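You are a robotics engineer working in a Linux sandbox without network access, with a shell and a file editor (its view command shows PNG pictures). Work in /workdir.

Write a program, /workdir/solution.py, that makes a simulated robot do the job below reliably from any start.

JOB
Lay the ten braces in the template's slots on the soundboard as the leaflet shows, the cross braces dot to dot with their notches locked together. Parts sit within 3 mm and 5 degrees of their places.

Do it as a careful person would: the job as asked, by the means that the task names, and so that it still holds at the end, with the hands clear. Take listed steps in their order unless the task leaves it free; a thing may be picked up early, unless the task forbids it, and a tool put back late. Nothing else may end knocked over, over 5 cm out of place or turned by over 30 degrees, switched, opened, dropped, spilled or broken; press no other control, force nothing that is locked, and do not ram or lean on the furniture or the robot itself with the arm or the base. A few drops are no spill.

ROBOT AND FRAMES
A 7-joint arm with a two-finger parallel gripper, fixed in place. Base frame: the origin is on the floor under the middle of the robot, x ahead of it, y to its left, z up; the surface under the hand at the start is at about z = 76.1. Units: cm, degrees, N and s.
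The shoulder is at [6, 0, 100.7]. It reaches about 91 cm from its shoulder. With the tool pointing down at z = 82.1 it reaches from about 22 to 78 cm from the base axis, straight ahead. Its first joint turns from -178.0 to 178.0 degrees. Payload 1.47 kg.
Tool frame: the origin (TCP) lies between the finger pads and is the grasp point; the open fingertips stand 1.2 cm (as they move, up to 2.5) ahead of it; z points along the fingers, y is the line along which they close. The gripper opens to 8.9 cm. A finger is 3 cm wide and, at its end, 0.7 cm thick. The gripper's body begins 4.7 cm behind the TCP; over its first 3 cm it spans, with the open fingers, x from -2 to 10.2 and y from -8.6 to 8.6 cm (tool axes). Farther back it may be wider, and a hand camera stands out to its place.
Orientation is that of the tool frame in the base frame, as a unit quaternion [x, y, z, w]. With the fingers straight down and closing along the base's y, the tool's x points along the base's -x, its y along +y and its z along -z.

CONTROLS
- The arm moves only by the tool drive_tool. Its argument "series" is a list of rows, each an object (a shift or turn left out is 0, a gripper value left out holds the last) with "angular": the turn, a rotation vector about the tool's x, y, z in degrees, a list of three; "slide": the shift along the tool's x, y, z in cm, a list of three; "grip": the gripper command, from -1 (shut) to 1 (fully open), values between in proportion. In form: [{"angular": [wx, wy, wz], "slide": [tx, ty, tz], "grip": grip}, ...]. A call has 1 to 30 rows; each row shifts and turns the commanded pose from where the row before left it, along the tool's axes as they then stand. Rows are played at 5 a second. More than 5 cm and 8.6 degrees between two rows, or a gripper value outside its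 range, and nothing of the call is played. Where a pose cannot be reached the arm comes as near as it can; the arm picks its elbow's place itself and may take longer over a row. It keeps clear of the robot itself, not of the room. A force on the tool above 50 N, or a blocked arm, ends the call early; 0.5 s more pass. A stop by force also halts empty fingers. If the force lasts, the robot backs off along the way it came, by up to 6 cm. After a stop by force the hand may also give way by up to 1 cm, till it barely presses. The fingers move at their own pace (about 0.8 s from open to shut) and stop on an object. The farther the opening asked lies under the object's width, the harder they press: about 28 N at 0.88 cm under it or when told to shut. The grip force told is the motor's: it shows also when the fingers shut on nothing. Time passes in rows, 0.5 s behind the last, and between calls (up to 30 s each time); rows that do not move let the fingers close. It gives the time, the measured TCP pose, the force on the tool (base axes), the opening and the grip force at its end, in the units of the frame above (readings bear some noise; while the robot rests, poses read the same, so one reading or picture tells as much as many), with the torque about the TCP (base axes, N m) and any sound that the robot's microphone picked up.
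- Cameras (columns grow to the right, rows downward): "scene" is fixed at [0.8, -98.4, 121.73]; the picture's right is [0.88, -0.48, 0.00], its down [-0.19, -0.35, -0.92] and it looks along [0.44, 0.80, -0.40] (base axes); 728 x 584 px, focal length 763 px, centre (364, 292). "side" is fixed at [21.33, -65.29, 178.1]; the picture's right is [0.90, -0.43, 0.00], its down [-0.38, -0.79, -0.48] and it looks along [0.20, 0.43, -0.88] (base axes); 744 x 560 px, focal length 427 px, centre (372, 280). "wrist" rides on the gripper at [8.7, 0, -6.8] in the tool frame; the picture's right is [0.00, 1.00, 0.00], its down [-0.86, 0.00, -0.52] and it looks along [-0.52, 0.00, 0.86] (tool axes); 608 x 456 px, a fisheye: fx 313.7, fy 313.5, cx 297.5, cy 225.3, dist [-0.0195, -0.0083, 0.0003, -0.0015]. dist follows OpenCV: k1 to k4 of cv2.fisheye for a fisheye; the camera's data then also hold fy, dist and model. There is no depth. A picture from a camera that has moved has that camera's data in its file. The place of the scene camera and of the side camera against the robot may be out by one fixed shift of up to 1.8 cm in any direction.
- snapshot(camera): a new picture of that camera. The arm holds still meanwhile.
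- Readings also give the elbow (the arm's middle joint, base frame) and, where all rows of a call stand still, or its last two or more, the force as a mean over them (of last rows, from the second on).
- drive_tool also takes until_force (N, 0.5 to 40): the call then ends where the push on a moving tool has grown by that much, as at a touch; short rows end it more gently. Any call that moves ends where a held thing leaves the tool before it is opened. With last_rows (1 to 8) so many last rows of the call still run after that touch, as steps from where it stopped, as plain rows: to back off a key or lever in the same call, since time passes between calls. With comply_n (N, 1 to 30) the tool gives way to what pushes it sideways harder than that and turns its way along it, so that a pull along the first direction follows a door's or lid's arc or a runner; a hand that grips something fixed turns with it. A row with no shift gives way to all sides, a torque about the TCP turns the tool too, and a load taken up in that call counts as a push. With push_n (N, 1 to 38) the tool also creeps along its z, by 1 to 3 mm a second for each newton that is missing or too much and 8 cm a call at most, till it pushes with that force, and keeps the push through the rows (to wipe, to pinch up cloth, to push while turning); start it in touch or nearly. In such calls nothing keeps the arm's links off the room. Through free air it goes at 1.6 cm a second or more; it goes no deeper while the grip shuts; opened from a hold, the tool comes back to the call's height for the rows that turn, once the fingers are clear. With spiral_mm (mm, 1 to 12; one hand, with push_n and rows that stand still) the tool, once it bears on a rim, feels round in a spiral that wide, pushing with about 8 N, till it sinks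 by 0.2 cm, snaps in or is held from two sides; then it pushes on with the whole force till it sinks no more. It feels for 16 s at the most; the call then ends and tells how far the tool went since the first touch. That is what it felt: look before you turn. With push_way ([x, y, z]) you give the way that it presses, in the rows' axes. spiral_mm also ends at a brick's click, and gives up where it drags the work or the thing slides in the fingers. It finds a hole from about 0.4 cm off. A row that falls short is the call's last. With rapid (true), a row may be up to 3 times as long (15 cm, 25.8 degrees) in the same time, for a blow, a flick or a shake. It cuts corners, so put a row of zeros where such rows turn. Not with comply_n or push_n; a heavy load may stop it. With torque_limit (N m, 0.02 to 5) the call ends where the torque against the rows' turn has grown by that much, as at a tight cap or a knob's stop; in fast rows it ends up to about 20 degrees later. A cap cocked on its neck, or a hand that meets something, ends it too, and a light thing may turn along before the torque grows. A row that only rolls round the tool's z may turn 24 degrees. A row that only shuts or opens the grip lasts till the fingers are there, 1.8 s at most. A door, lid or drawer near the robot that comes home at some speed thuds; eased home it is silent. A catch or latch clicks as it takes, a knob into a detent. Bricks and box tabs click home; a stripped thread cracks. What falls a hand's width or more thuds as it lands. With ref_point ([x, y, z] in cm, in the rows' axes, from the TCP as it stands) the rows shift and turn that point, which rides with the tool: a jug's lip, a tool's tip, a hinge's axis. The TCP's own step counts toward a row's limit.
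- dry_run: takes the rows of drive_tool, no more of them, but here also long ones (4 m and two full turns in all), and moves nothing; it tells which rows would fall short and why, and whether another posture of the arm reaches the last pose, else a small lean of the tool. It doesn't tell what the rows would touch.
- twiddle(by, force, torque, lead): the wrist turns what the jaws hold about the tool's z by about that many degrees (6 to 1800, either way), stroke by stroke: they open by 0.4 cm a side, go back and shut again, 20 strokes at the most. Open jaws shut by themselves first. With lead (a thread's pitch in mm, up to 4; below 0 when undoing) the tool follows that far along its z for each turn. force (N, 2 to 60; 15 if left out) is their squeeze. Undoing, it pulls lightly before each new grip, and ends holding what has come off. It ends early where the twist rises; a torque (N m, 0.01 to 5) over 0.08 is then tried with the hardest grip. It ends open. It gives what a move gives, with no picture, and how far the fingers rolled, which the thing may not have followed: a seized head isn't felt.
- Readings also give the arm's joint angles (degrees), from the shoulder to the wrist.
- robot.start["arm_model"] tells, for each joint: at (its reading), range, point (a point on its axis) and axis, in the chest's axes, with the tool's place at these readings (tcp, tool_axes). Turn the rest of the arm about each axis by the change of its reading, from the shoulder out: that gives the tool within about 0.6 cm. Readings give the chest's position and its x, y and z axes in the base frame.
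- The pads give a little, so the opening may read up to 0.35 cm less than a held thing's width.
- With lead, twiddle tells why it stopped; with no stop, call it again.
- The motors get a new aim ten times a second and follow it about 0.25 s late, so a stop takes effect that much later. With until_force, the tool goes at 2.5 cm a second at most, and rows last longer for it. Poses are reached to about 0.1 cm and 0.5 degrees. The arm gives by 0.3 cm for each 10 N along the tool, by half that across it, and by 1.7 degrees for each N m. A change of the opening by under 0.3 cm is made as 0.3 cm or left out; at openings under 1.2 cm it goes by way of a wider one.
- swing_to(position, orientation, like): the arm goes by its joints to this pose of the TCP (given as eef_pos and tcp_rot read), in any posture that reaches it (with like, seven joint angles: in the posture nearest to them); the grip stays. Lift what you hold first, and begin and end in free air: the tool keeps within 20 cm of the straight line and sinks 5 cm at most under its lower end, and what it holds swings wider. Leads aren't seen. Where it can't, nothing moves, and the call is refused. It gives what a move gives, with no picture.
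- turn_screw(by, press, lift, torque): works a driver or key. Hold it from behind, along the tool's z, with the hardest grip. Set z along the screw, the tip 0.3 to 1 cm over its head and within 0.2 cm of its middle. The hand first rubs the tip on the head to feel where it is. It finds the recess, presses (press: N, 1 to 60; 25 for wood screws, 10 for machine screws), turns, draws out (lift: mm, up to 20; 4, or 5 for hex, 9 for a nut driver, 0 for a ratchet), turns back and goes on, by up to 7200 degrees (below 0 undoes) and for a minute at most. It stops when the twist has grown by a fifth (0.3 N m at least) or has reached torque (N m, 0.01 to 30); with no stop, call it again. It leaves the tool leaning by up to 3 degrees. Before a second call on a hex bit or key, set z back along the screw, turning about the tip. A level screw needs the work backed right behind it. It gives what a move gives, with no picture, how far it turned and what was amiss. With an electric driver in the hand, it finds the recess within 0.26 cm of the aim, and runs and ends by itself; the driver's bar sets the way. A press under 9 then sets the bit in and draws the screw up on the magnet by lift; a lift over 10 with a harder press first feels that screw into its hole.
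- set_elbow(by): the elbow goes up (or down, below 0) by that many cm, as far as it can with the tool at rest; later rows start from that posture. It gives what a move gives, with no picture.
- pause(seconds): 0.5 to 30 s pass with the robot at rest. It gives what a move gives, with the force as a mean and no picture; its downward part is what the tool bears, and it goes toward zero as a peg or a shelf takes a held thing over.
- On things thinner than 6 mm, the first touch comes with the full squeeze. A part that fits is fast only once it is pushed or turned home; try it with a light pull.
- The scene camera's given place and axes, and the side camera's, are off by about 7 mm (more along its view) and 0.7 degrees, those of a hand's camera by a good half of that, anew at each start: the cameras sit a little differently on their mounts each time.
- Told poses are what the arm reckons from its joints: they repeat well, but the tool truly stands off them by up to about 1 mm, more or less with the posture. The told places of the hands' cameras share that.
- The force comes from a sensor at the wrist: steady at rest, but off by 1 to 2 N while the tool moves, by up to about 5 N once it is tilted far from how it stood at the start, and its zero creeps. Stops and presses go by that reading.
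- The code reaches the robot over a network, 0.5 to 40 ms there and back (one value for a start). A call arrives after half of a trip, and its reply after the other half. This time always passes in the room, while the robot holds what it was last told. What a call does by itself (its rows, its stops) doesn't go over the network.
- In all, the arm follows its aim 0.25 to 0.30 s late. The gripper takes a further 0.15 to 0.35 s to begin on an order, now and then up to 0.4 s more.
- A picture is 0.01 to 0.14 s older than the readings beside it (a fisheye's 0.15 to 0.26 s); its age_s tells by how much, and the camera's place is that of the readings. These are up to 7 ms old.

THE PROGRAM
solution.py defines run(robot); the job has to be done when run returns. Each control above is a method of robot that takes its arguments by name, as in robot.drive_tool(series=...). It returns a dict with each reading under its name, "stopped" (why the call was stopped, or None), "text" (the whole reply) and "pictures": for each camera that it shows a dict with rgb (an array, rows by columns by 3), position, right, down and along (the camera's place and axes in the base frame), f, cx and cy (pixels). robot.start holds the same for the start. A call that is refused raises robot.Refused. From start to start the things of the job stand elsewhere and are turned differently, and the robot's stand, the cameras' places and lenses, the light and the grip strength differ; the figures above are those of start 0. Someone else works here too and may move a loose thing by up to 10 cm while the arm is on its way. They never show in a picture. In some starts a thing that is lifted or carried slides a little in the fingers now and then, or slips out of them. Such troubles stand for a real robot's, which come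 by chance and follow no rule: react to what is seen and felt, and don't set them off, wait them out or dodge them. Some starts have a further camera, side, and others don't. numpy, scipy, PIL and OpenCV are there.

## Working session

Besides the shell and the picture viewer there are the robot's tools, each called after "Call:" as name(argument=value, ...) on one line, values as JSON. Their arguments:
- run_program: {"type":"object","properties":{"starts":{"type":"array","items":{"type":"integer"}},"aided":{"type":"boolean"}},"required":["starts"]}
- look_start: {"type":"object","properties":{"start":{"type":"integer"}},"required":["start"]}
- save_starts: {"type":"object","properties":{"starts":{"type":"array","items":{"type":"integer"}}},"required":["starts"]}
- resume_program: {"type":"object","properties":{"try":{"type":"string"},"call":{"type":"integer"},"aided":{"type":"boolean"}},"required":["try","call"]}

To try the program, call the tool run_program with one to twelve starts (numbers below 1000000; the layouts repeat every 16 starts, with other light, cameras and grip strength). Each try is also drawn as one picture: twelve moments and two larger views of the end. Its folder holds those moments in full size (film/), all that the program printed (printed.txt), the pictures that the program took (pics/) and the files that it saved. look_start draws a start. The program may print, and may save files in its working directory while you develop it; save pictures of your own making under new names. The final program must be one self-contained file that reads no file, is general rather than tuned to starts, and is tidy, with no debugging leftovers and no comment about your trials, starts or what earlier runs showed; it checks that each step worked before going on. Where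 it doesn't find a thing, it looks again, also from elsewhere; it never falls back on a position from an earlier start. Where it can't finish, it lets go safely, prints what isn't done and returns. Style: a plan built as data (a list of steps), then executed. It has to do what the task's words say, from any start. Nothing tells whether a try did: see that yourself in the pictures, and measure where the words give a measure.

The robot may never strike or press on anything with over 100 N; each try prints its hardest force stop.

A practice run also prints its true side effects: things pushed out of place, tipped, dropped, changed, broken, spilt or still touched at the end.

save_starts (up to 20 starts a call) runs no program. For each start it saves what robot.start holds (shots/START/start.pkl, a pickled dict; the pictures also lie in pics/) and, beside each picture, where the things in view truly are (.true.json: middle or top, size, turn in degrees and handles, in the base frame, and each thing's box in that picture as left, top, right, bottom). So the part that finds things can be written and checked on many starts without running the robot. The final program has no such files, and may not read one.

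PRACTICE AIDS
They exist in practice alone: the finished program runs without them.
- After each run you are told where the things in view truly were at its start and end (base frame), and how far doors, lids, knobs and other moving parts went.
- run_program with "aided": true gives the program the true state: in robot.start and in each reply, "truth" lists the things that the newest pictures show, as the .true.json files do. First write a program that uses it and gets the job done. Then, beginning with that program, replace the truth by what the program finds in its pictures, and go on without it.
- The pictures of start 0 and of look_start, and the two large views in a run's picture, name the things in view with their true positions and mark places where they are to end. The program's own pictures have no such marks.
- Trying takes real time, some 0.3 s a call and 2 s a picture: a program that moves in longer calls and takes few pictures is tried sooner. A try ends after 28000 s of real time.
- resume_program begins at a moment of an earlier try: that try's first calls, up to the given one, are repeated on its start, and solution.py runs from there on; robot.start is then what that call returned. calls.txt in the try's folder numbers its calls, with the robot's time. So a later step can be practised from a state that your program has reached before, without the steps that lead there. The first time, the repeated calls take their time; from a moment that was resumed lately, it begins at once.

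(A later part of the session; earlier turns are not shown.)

Call:
run_program(starts=[32,33,34,36,37,38,41,46], aided=true)

```text
start 32: the program ran to its end; ended at 783 s after 520 calls; force stops 0; side effects: none; picture: runs/028_start32/film.png
truly, at the start (base frame, cm): red-dotted cross brace middle [46.1, 29.1, 74.8], turned -7.0 degrees; blue-dotted cross brace middle [37.8, 22.1, 74.8], turned 10.0 degrees; long tone bar middle [45.5, 45.5, 74.7], turned 54.0 degrees; short tone bar middle [57.5, -46.6, 74.7], turned -170.0 degrees; wide transverse brace middle [35.1, -35.6, 74.8], turned -7.0 degrees; narrow transverse brace middle [70.9, -33.5, 74.7], turned 26.0 degrees; finger brace middle [40.3, -56.9, 74.7], turned 50.0 degrees; finger brace middle [25.9, -41.3, 74.7], turned 145.0 degrees; finger brace middle [39.9, -50.9, 74.7], turned 95.0 degrees; finger brace middle [30.3, -30.3, 74.7], turned -36.0 degrees; leaflet middle [75.8, 1.8, 87.3], turned -77.0 degrees
truly, at the end (base frame, cm): red-dotted cross brace middle [39.2, -4.2, 76.9], turned -45.0 degrees; blue-dotted cross brace middle [43.7, -4.3, 76.9], turned -135.0 degrees; long tone bar middle [42.1, 8.0, 76.8], turned 21.0 degrees; short tone bar middle [38.0, 11.9, 76.8], turned -157.0 degrees; wide transverse brace middle [41.5, -20.3, 76.9], turned 0.0 degrees; narrow transverse brace middle [41.4, -24.4, 76.8], turned 0.0 degrees; finger brace middle [52.5, 0.1, 76.8], turned -15.0 degrees; finger brace middle [30.4, 0.1, 76.8], turned 15.0 degrees; finger brace middle [49.6, -3.0, 76.8], turned 166.0 degrees; finger brace middle [33.5, -3.0, 76.8], turned 15.0 degrees; leaflet middle [75.8, 1.8, 87.3], turned -77.0 degrees
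The red-dotted cross brace: it slipped out of the fingers.
The long tone bar: it slipped out of the fingers.
The short tone bar: it slipped out of the fingers.
The narrow transverse brace: it slipped out of the fingers.
The narrow transverse brace: it slipped out of the fingers.
All ten braces sit in their slots.

start 33: the program ran to its end; ended at 623 s after 451 calls; force stops 0; side effects: none; picture: runs/028_start33/film.png
truly, at the start (base frame, cm): red-dotted cross brace middle [12.0, 51.3, 74.8], turned 40.0 degrees; blue-dotted cross brace middle [17.6, 64.5, 74.8], turned 48.0 degrees; long tone bar middle [6.1, 71.6, 74.7], turned -51.0 degrees; short tone bar middle [74.6, 0.1, 74.7], turned -159.0 degrees; wide transverse brace middle [67.6, 23.9, 74.8], turned 54.0 degrees; narrow transverse brace middle [53.2, 0.0, 74.7], turned -13.0 degrees; finger brace middle [78.7, 22.2, 74.7], turned 8.0 degrees; finger brace middle [28.8, 21.5, 74.7], turned 31.0 degrees; finger brace middle [50.8, 10.7, 74.7], turned -155.0 degrees; finger brace middle [34.0, 14.6, 74.7], turned -51.0 degrees
truly, at the end (base frame, cm): red-dotted cross brace middle [34.1, 35.4, 76.9], turned 0.0 degrees; blue-dotted cross brace middle [39.3, 40.2, 78.2], turned -82.0 degrees; long tone bar middle [6.1, 71.6, 74.7], turned -51.0 degrees; short tone bar middle [74.6, 0.1, 74.7], turned -159.0 degrees; wide transverse brace middle [67.6, 23.9, 74.8], turned 54.0 degrees; narrow transverse brace middle [53.2, 0.0, 74.7], turned -13.0 degrees; finger brace middle [78.7, 22.2, 74.7], turned 8.0 degrees; finger brace middle [28.8, 21.5, 74.7], turned 31.0 degrees; finger brace middle [50.8, 10.7, 74.7], turned -155.0 degrees; finger brace middle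 [34.0, 14.6, 74.7], turned -51.0 degrees; leaflet middle [60.1, 61.1, 87.3], turned -30.0 degrees
The red-dotted cross brace: it slipped out of the fingers.
The blue-dotted cross brace: it slipped out of the fingers.
The blue-dotted cross brace: it was not found, or could not be taken.
The blue-dotted cross brace: it was not found, or could not be taken.
The blue-dotted cross brace: it was not found, or could not be taken.
The blue-dotted cross brace: it was not found, or could not be taken.
The blue-dotted cross brace: it was not found, or could not be taken.
The blue-dotted cross brace: it was not found, or could not be taken.
Stopping: the blue-dotted cross brace could not be laid.
Not laid: blue-dotted cross brace, long tone bar, short tone bar, finger brace, finger brace, finger brace, finger brace, wide transverse brace, narrow transverse brace.

start 34: the program ran to its end; ended at 679 s after 442 calls; force stops 0; side effects: none; picture: runs/028_start34/film.png
truly, at the start (base frame, cm): red-dotted cross brace middle [50.6, 24.1, 74.8], turned -171.0 degrees; blue-dotted cross brace middle [52.1, 17.7, 74.8], turned -175.0 degrees; long tone bar middle [52.2, 38.8, 74.7], turned 135.0 degrees; short tone bar middle [34.0, -53.6, 74.7], turned 50.0 degrees; wide transverse brace middle [60.4, -40.0, 74.8], turned 157.0 degrees; narrow transverse brace middle [30.4, -41.5, 74.7], turned 154.0 degrees; finger brace middle [46.9, -37.1, 74.7], turned 56.0 degrees; finger brace middle [44.9, -46.4, 74.7], turned -56.0 degrees; finger brace middle [46.4, -62.6, 74.7], turned 165.0 degrees; finger brace middle [52.5, -55.2, 74.7], turned -3.0 degrees; leaflet middle [75.3, -8.7, 87.3], turned -90.0 degrees
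truly, at the end (base frame, cm): red-dotted cross brace middle [39.2, -9.2, 76.9], turned -45.0 degrees; blue-dotted cross brace middle [43.8, -9.3, 76.9], turned -135.0 degrees; long tone bar middle [42.0, 3.1, 76.8], turned -159.0 degrees; short tone bar middle [37.9, 6.8, 76.8], turned -157.0 degrees; wide transverse brace middle [41.5, -25.2, 76.9], turned 180.0 degrees; narrow transverse brace middle [41.4, -29.4, 76.8], turned -180.0 degrees; finger brace middle [33.5, -8.0, 76.8], turned -165.0 degrees; finger brace middle [30.4, -5.0, 76.8], turned -165.0 degrees; finger brace middle [52.6, -4.9, 76.8], turned 165.0 degrees; finger brace middle [49.5, -8.0, 76.8], turned -15.0 degrees; leaflet middle [75.3, -8.7, 87.3], turned -90.0 degrees
The red-dotted cross brace: it slipped out of the fingers.
The wide transverse brace: it slipped out of the fingers.
The narrow transverse brace: it slipped out of the fingers.
All ten braces sit in their slots.

start 36: the program ran to its end; ended at 980 s after 644 calls; force stops 0; side effects: none; picture: runs/028_start36/film.png
truly, at the start (base frame, cm): red-dotted cross brace middle [24.0, 50.3, 74.8], turned 45.0 degrees; blue-dotted cross brace middle [19.1, 51.8, 74.8], turned 45.0 degrees; long tone bar middle [19.3, 70.9, 74.7], turned -79.0 degrees; short tone bar middle [83.2, 13.4, 74.7], turned -153.0 degrees; wide transverse brace middle [65.4, 10.8, 74.8], turned 40.0 degrees; narrow transverse brace middle [59.8, -3.3, 74.7], turned -51.0 degrees; finger brace middle [36.0, 14.5, 74.7], turned -80.0 degrees; finger brace middle [56.9, -7.6, 74.7], turned 159.0 degrees; finger brace middle [41.6, 6.6, 74.7], turned 153.0 degrees; finger brace middle [82.6, 3.6, 74.7], turned -55.0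 degrees; leaflet middle [66.9, 45.2, 87.3], turned -48.0 degrees
truly, at the end (base frame, cm): red-dotted cross brace middle [41.4, 28.3, 76.9], turned 0.0 degrees; blue-dotted cross brace middle [44.6, 31.5, 76.9], turned -90.0 degrees; long tone bar middle [34.6, 39.0, 76.8], turned -114.0 degrees; short tone bar middle [29.0, 38.7, 76.8], turned -112.0 degrees; wide transverse brace middle [54.2, 18.6, 76.9], turned 45.0 degrees; narrow transverse brace middle [57.2, 15.6, 76.8], turned 45.0 degrees; finger brace middle [36.4, 25.1, 76.8], turned -120.0 degrees; finger brace middle [47.8, 36.5, 76.8], turned -150.0 degrees; finger brace middle [32.1, 25.2, 76.8], turned -120.0 degrees; finger brace middle [47.8, 40.8, 76.8], turned 30.0 degrees; leaflet middle [66.9, 45.2, 87.3], turned -48.0 degrees
The red-dotted cross brace: it slipped out of the fingers.
The blue-dotted cross brace: it slipped out of the fingers.
The long tone bar: it slipped out of the fingers.
The short tone bar: it slipped out of the fingers.
The wide transverse brace: it slipped out of the fingers.
The narrow transverse brace: it slipped out of the fingers.
All ten braces sit in their slots.

start 37: the program ran to its end; ended at 1369 s after 909 calls; force stops 0; side effects: none; picture: runs/028_start37/film.png
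truly, at the start (base frame, cm): red-dotted cross brace middle [42.1, 18.2, 74.8], turned -172.0 degrees; blue-dotted cross brace middle [41.0, 24.1, 74.8], turned -3.0 degrees; long tone bar middle [54.3, 35.0, 74.7], turned -36.0 degrees; short tone bar middle [56.1, -57.4, 74.7], turned -120.0 degrees; wide transverse brace middle [49.5, -37.8, 74.8], turned 2.0 degrees; narrow transverse brace middle [66.9, -49.8, 74.7], turned 103.0 degrees; finger brace middle [37.6, -44.4, 74.7], turned -84.0 degrees; finger brace middle [28.2, -45.8, 74.7], turned -88.0 degrees; finger brace middle [41.4, -47.1, 74.7], turned 72.0 degrees; finger brace middle [25.2, -38.8, 74.7], turned 77.0 degrees
truly, at the end (base frame, cm): red-dotted cross brace middle [39.2, -9.2, 76.9], turned -45.0 degrees; blue-dotted cross brace middle [43.8, -9.1, 76.9], turned -135.0 degrees; long tone bar middle [42.0, 3.1, 76.8], turned 21.0 degrees; short tone bar middle [38.0, 6.9, 76.8], turned -157.0 degrees; wide transverse brace middle [49.5, -38.0, 74.8], turned 3.0 degrees; narrow transverse brace middle [67.3, -49.7, 74.7], turned 102.0 degrees; finger brace middle [48.8, -9.7, 76.9], turned -113.0 degrees; finger brace middle [33.5, -8.0, 76.8], turned 15.0 degrees; finger brace middle [30.4, -5.0, 76.8], turned 15.0 degrees; finger brace middle [41.7, -34.5, 74.3], turned -179.0 degrees; leaflet middle [76.8, -19.4, 87.3], turned -83.0 degrees
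The short tone bar: it slipped out of the fingers.
The short tone bar: it slipped out of the fingers.
The finger brace: it slipped out of the fingers.
The finger brace: it slipped out of the fingers.
The finger brace: it slipped out of the fingers.
The finger brace: it slipped out of the fingers.
The finger brace: it slipped out of the fingers.
The finger brace: it slipped out of the fingers.
The finger brace: it slipped out of the fingers.
The finger brace: it slipped out of the fingers.
The finger brace: it slipped out of the fingers.
The finger brace: it slipped out of the fingers.
The finger brace: it slipped out of the fingers.
Stopping: the finger brace could not be laid.
Not laid: finger brace, finger brace, wide transverse brace, narrow transverse brace.

start 38: the program ran to its end; ended at 1602 s after 1145 calls; force stops 0; side effects: none; picture: runs/028_start38/film.png
truly, at the start (base frame, cm): red-dotted cross brace middle [21.6, 62.7, 74.8], turned 40.0 degrees; blue-dotted cross brace middle [16.6, 67.0, 74.8], turned -133.0 degrees; long tone bar middle [4.9, 73.1, 74.7], turned -72.0 degrees; short tone bar middle [76.1, -2.0, 74.7], turned -159.0 degrees; wide transverse brace middle [78.0, 32.3, 74.8], turned -128.0 degrees; narrow transverse brace middle [69.9, 14.5, 74.7], turned 41.0 degrees; finger brace middle [31.0, 24.3, 74.7], turned -72.0 degrees; finger brace middle [56.5, 16.4, 74.7], turned -153.0 degrees; finger brace middle [53.3, 2.8, 74.7], turned -59.0 degrees; finger brace middle [67.0, 29.5, 74.7], turned -123.0 degrees
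truly, at the end (base frame, cm): red-dotted cross brace middle [37.8, 38.9, 76.9], turned 0.0 degrees; blue-dotted cross brace middle [41.0, 42.2, 76.9], turned -90.0 degrees; long tone bar middle [19.5, 59.6, 74.7], turned -124.0 degrees; short tone bar middle [76.1, -2.0, 74.7], turned -159.0 degrees; wide transverse brace middle [78.0, 32.3, 74.8], turned -128.0 degrees; narrow transverse brace middle [69.9, 14.5, 74.7], turned 41.0 degrees; finger brace middle [31.0, 24.3, 74.7], turned -72.0 degrees; finger brace middle [56.5, 16.4, 74.7], turned -153.0 degrees; finger brace middle [53.3, 2.8, 74.7], turned -59.0 degrees; finger brace middle [67.0, 29.5, 74.7], turned -123.0 degrees; leaflet middle [68.5, 62.6, 87.3], turned -41.0 degrees
The long tone bar: it slipped out of the fingers.
The long tone bar: it was not found, or could not be taken.
The long tone bar: it was not found, or could not be taken.
The long tone bar: it was not found, or could not be taken.
The long tone bar: it was not found, or could not be taken.
The long tone bar: it was not found, or could not be taken.
The long tone bar: it was not found, or could not be taken.
Stopping: the long tone bar could not be laid.
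Not laid: long tone bar, short tone bar, finger brace, finger brace, finger brace, finger brace, wide transverse brace, narrow transverse brace.

start 41: the program ran to its end; ended at 2063 s after 1499 calls; force stops 0; side effects: none; picture: runs/028_start41/film.png
truly, at the start (base frame, cm): red-dotted cross brace middle [14.8, 59.3, 74.8], turned -134.0 degrees; blue-dotted cross brace middle [15.8, 68.1, 74.8], turned 40.0 degrees; long tone bar middle [4.6, 71.4, 74.7], turned -127.0 degrees; short tone bar middle [62.7, 2.1, 74.7], turned 41.0 degrees; wide transverse brace middle [62.0, 8.2, 74.8], turned 46.0 degrees; narrow transverse brace middle [71.1, 38.2, 74.7], turned 53.0 degrees; finger brace middle [61.3, 18.3, 74.7], turned -23.0 degrees; finger brace middle [32.9, 15.2, 74.7], turned 139.0 degrees; finger brace middle [53.7, 13.5, 74.7], turned 41.0 degrees; finger brace middle [72.8, 3.9, 74.7], turned 35.0 degrees
truly, at the end (base frame, cm): red-dotted cross brace middle [34.1, 35.4, 76.9], turned 0.0 degrees; blue-dotted cross brace middle [37.4, 38.6, 76.9], turned -90.0 degrees; long tone bar middle [27.5, 46.1, 76.8], turned 66.0 degrees; short tone bar middle [46.6, 33.8, 76.9], turned -1.0 degrees; wide transverse brace middle [62.0, 8.2, 74.8], turned 46.0 degrees; narrow transverse brace middle [71.1, 38.2, 74.7], turned 53.0 degrees; finger brace middle [61.3, 18.3, 74.7], turned -23.0 degrees; finger brace middle [32.9, 15.2, 74.7], turned 139.0 degrees; finger brace middle [53.7, 13.5, 74.7], turned 41.0 degrees; finger brace middle [72.8, 3.9, 74.7], turned 35.0 degrees; leaflet middle [56.1, 65.6, 87.3], turned -37.0 degrees
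The red-dotted cross brace: it slipped out of the fingers.
The blue-dotted cross brace: it slipped out of the fingers.
The short tone bar: it slipped out of the fingers.
The short tone bar: it was not found, or could not be taken.
The short tone bar: it was not found, or could not be taken.
The short tone bar: it was not found, or could not be taken.
The short tone bar: it was not found, or could not be taken.
The short tone bar: it was not found, or could not be taken.
The short tone bar: it was not found, or could not be taken.
Stopping: the short tone bar could not be laid.
Not laid: short tone bar, finger brace, finger brace, finger brace, finger brace, wide transverse brace, narrow transverse brace.

start 46: the program ran to its end; ended at 479 s after 322 calls; force stops 0; side effects: none; picture: runs/028_start46/film.png
truly, at the start (base frame, cm): red-dotted cross brace middle [42.9, 36.8, 74.8], turned 1.0 degrees; blue-dotted cross brace middle [44.7, 55.9, 74.8], turned 26.0 degrees; long tone bar middle [42.0, 43.7, 74.7], turned -21.0 degrees; short tone bar middle [55.2, -33.1, 74.7], turned -33.0 degrees; wide transverse brace middle [66.7, -16.8, 74.8], turned -86.0 degrees; narrow transverse brace middle [41.3, -39.7, 74.7], turned -70.0 degrees; finger brace middle [31.4, -18.4, 74.7], turned 135.0 degrees; finger brace middle [38.6, -25.5, 74.7], turned 91.0 degrees; finger brace middle [29.4, -4.7, 74.7], turned -44.0 degrees; finger brace middle [34.4, -34.0, 74.7], turned 116.0 degrees; leaflet middle [77.1, 16.6, 87.3], turned -87.0 degrees
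truly, at the end (base frame, cm): red-dotted cross brace middle [44.2, 5.7, 76.9], turned -45.0 degrees; blue-dotted cross brace middle [48.8, 5.7, 76.9], turned -135.0 degrees; long tone bar middle [47.1, 18.1, 76.8], turned 21.0 degrees; short tone bar middle [42.8, 21.8, 76.8], turned 23.0 degrees; wide transverse brace middle [46.5, -10.2, 76.9], turned 0.0 degrees; narrow transverse brace middle [46.5, -14.4, 76.8], turned 0.0 degrees; finger brace middle [35.5, 10.0, 76.8], turned -165.0 degrees; finger brace middle [54.6, 6.9, 76.8], turned 165.0 degrees; finger brace middle [38.6, 7.0, 76.8], turned 15.0 degrees; finger brace middle [57.5, 10.0, 76.8], turned 165.0 degrees; leaflet middle [77.1, 16.6, 87.3], turned -87.0 degrees
The red-dotted cross brace: it slipped out of the fingers.
All ten braces sit in their slots.
```

```bash
cd /workdir; python3 dev/drops.py 028 | cut -c1-260
```

```text
--- 028_start32
39 red-do at ['3', '0'] (0, [76.5, 78.1]): fallen set SEATED 92
134 long at ['33', '-6'] (0, [74.0, 75.4]): SEATED 173
199 short at ['-13', '-21'] (0, [74.0, 75.4]): SEATED 241
380 narrow at ['-17', '-2'] (112, [76.1, 77.8]): fallen set turned set SEATED 507
--- 028_start33
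43 red-do at ['19', '2'] (0, [76.5, 78.1]): fallen set SEATED 96
111 blue-d at ['1', '-4'] (3, [76.5, 79.9]): T:it_was_not_found,_or_c T:it_was_not_found,_or_c T:it_was_not_found,_or_c T:it_was_not_found,_or_c T:it_was_not_found,_or_c T:it_was_not_found,_or_c UNRESOLVED
--- 028_start34
39 red-do at ['18', '-7'] (0, [76.5, 78.1]): fallen set SEATED 88
275 wide at ['-19', '-10'] (0, [76.5, 78.2]): fallen set SEATED 336
350 narrow at ['-22', '3'] (90, [74.0, 74.9]): turned set SEATED 429
--- 028_start36
35 red-do at ['10', '-1'] (0, [76.5, 78.1]): fallen set SEATED 87
101 blue-d at ['18', '-3'] (0, [76.5, 78.1]): fallen set SEATED 165
179 long at ['26', '-8'] (90, [74.0, 74.6]): turned set SEATED 252
271 short at ['16', '6'] (90, [76.5, 77.2]): fallen set turned set SEATED 367
473 wide at ['-20', '-3'] (0, [76.5, 78.2]): fallen set SEATED 537
551 narrow at ['-25', '4'] (90, [74.0, 74.9]): turned set SEATED 631
--- 028_start37
141 short at ['7', '-13'] (90, [74.0, 74.7]): turned set SEATED 244
258 finger at ['-15', '10'] (90, [76.5, 77.2]): fallen set turned SEATED 381
395 finger at ['6', '5'] (90, [76.5, 77.2]): fallen set turned SEATED 502
--- 028_start38
88 long at ['27', '-4'] (180, [74.0, 75.4]): fallen set fallen set T:it_was_not_found,_or_c fallen set fallen set T:it_was_not_found,_or_c fallen set fallen set T:it_was_not_found,_or_c fallen set fallen set T:it_was_not_found,_or_c fallen set fallen set T:it_
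--- 028_start41
35 red-do at ['12', '-1'] (0, [76.5, 78.1]): fallen set SEATED 94
108 blue-d at ['5', '-6'] (3, [76.5, 79.6]): fallen set SEATED 179
222 short at ['-7', '-5'] (90, [76.5, 77.2]): fallen fallen fallen fallen T:it_was_not_found,_or_c fallen fallen fallen fallen T:it_was_not_found,_or_c fallen fallen fallen fallen T:it_was_not_found,_or_c fallen fallen fallen fallen T:it_was_not_found,_or_c fa
--- 028_start46
35 red-do at ['14', '-0'] (0, [76.5, 78.1]): fallen set SEATED 85
```

```bash
cd /workdir; ls; ls dev dev/parts; wc -l dev/parts/*; cat dev/build.sh; cat dev/parts/a_base.py
```

```text
__pycache__
dev
pics
runs
shots
solution.py
start0
dev:
ba.pkl
ba.py
ba2.py
ba3.pkl
ba3.py
bias.py
bias2.py
boards.pkl
build.sh
downs.py
drops.py
dump_seated.py
ed.py
final_state.py
g.py
harness.py
ident.py
lib.py
parts
rep.sh
replay.py
tr.sh
x_common.py
x_drop.py
x_push.py
x_tip.py
zcheck.py

dev/parts:
a_base.py
b_view.py
c_room.py
d_arm.py
e_job.py
  169 dev/parts/a_base.py
  272 dev/parts/b_view.py
  346 dev/parts/c_room.py
  151 dev/parts/d_arm.py
  746 dev/parts/e_job.py
 1684 total
#!/bin/bash
cd /workdir
if [ "$1" = final ]; then cat dev/parts/*.py | grep -v '# DEV$' > solution.py; else cat dev/parts/*.py $1 dev/harness.py > solution.py; fi
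python3 -m py_compile solution.py && wc -l solution.py
"""Lays the ten braces into the slots of the soundboard's template.

Lengths are in cm, angles in degrees, poses are 4 x 4 matrices. A brace's frame has its origin
in the middle of its foot, x along it (toward the dot, if it has one) and z up. The board's frame
lies in the template's top, with x toward the tail and y toward the blue dot.
"""
from collections import Counter
from dataclasses import dataclass, replace
from itertools import product

import cv2
import numpy as np
from scipy.interpolate import CubicSpline
from scipy.ndimage import gaussian_filter1d
from scipy.spatial.transform import Rotation

# ---------------------------------------------------------------- the parts


@dataclass(frozen=True)
class Kind:
    """A brace's shape: a flat top between two tapers."""
    name: str
    length: float
    width: float
    height: float
    taper: float
    end_height: float
    dot: str = ""

    def profile(self):
        """The corners (x, z) of the top, from one end to the other."""
        share, rise = np.array([0, 0.435, 1]), np.array([0, 0.585, 1])
        x = self.length / 2 - self.taper * share
        z = self.end_height + (self.height - self.end_height) * rise
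        return np.r_[-x, x[::-1]], np.r_[z, z[::-1]]

    @property
    def upright(self):
        return self.height > self.width

    def on_its_side(self):
        """The shape that the fingers meet when the brace lies on its side."""
        return replace(self, width=self.height, height=self.width, dot="")


RED = Kind("red-dotted cross brace", 29.5, 0.8, 1.6, 6.0, 0.48, "red")
BLUE = Kind("blue-dotted cross brace", 29.5, 0.8, 1.6, 6.0, 0.48, "blue")
LONG_TONE = Kind("long tone bar", 19.05, 0.65, 1.44, 4.5, 0.45)
SHORT_TONE = Kind("short tone bar", 14.4, 0.65, 1.44, 3.45, 0.45)
FINGER = Kind("finger brace", 4.8, 0.65, 1.35, 1.2, 0.48)
WIDE = Kind("wide transverse brace", 20.4, 1.2, 1.7, 3.45, 0.51)
NARROW = Kind("narrow transverse brace", 14.4, 0.9, 1.5, 2.8, 0.5)
KINDS = (RED, BLUE, LONG_TONE, SHORT_TONE, FINGER, WIDE, NARROW)
NOTCH_AT, DOT_AT, DOT_RADIUS, DOT_RISE = 3.25, 7.43, 0.315, 0.05


@dataclass(frozen=True)
class Step:
    """One brace and its slot, given by its middle and direction in the board's frame."""
    kind: Kind
    x: float
    y: float
    turn: float


PLAN = [
    Step(RED, 1.942, 2.299, -135.0),
    Step(BLUE, 1.942, -2.299, 135.0),
    Step(LONG_TONE, 14.263, -0.600, -69.10),
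    Step(SHORT_TONE, 18.016, 3.603, -66.68),
    Step(FINGER, 3.147, 8.034, -75.0),
    Step(FINGER, 6.194, 11.072, -75.0),
    Step(FINGER, 3.147, -8.034, 75.0),
    Step(FINGER, 6.194, -11.072, 75.0),
    Step(WIDE, -14.074, 0.0, 90.0),
    Step(NARROW, -18.274, 0.0, 90.0),
]

SLOT_DEPTH, SLOT_PLAY_ALONG, SLOT_PLAY_ACROSS = 0.5, 0.21, 0.11
BOARD_HEIGHT, USUAL_TOP = 2.6, 76.6
SOUNDBOARD_RIM, BASE_RIM = 1.0, 1.8
HOLE = (-7.828, 0.0, 4.484)
BOARD_DOTS = {"red": (-6.468, -8.029, 0.615), "blue": (-6.468, 8.029, 0.615)}
BRIDGE_PLATE = np.array([[5.444, 2.961], [8.292, 5.619], [8.292, -5.619], [5.444, -2.961]])
OUTLINE = CubicSpline(np.linspace(0, np.pi, 37), [
    23.43, 23.46, 23.52, 23.54, 23.50, 23.35, 23.08, 22.70, 22.13, 21.35, 20.39, 19.23, 17.89,
    16.44, 14.97, 13.56, 12.40, 11.51, 10.82, 10.35, 10.06, 9.92, 9.96, 10.21, 10.75, 11.74,
    13.43, 15.74, 17.94, 19.57, 20.70, 21.27, 21.37, 21.26, 21.14, 21.06, 21.05], bc_type="clamped")
LEAFLET_WIDTH, LEAFLET_DEPTH, LEAFLET_HEIGHT, LEAFLET_LEAN = 42.0, 19.3, 26.5, 30.0

# ---------------------------------------------------------------- poses


def rigid(shift=(0, 0, 0), turn=(0, 0, 0)):
    pose = np.eye(4)
    pose[:3, :3] = cv2.Rodrigues(np.radians(np.array(turn, float)))[0]
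    pose[:3, 3] = shift
    return pose


def level(x, y, z, turn):
    return rigid((x, y, z), (0, 0, turn))


def nudged(pose, change):
    """The pose shifted and turned along its own axes."""
    return pose @ rigid(change[:3], change[3:6])


def raised(pose, by):
    return rigid((0, 0, by)) @ pose


def inverse(pose):
    return np.linalg.inv(pose)


def offset(start, end):
    """The shift and turn, along the axes of start, that lead to end."""
    step = inverse(start) @ end
    return np.r_[step[:3, 3], Rotation.from_matrix(step[:3, :3]).as_rotvec(degrees=True)]


def apply(pose, points):
    return np.asarray(points) @ pose[:3, :3].T + pose[:3, 3]


def heading(pose):
    return np.degrees(np.arctan2(pose[1, 0], pose[0, 0]))


def wrapped(angle):
    return (angle + 180) % 360 - 180


def direction(angle):
    return np.array([np.cos(np.radians(angle)), np.sin(np.radians(angle))])


def unit(vectors):
    return vectors / (np.linalg.norm(vectors, axis=-1, keepdims=True) + 1e-12)


def outline(grow=0.0, count=240):
    """Points round the template and their outward normals."""
    angle = np.linspace(-np.pi, np.pi, count, endpoint=False)
    radius, slope = OUTLINE(np.abs(angle))[:, None], (OUTLINE(np.abs(angle), 1) * np.sign(angle))[:, None]
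    radial = np.c_[np.cos(angle), np.sin(angle)]
    normal = unit(radial * radius - radial[:, ::-1] * [-1, 1] * slope)
    return radial * radius + grow * normal, normal


def beyond_outline(points):
    """About how far points, given in the board's frame, lie outside the template's outline."""
    angle = np.abs(np.arctan2(points[..., 1], points[..., 0]))
    radius = OUTLINE(angle)
    return (np.hypot(points[..., 0], points[..., 1]) - radius) * radius / np.hypot(radius, OUTLINE(angle, 1))


def toppling(kind, way):
    """The frame of a brace that lies on its side, in the frame of the shape that it then has."""
    return rigid((0, way * kind.height / 2, kind.width / 2), (90 * way, 0, 0))


def slot_pose(step):
    """The frame of the seated brace in the board's frame."""
    return level(step.x, step.y, -SLOT_DEPTH, step.turn)
```

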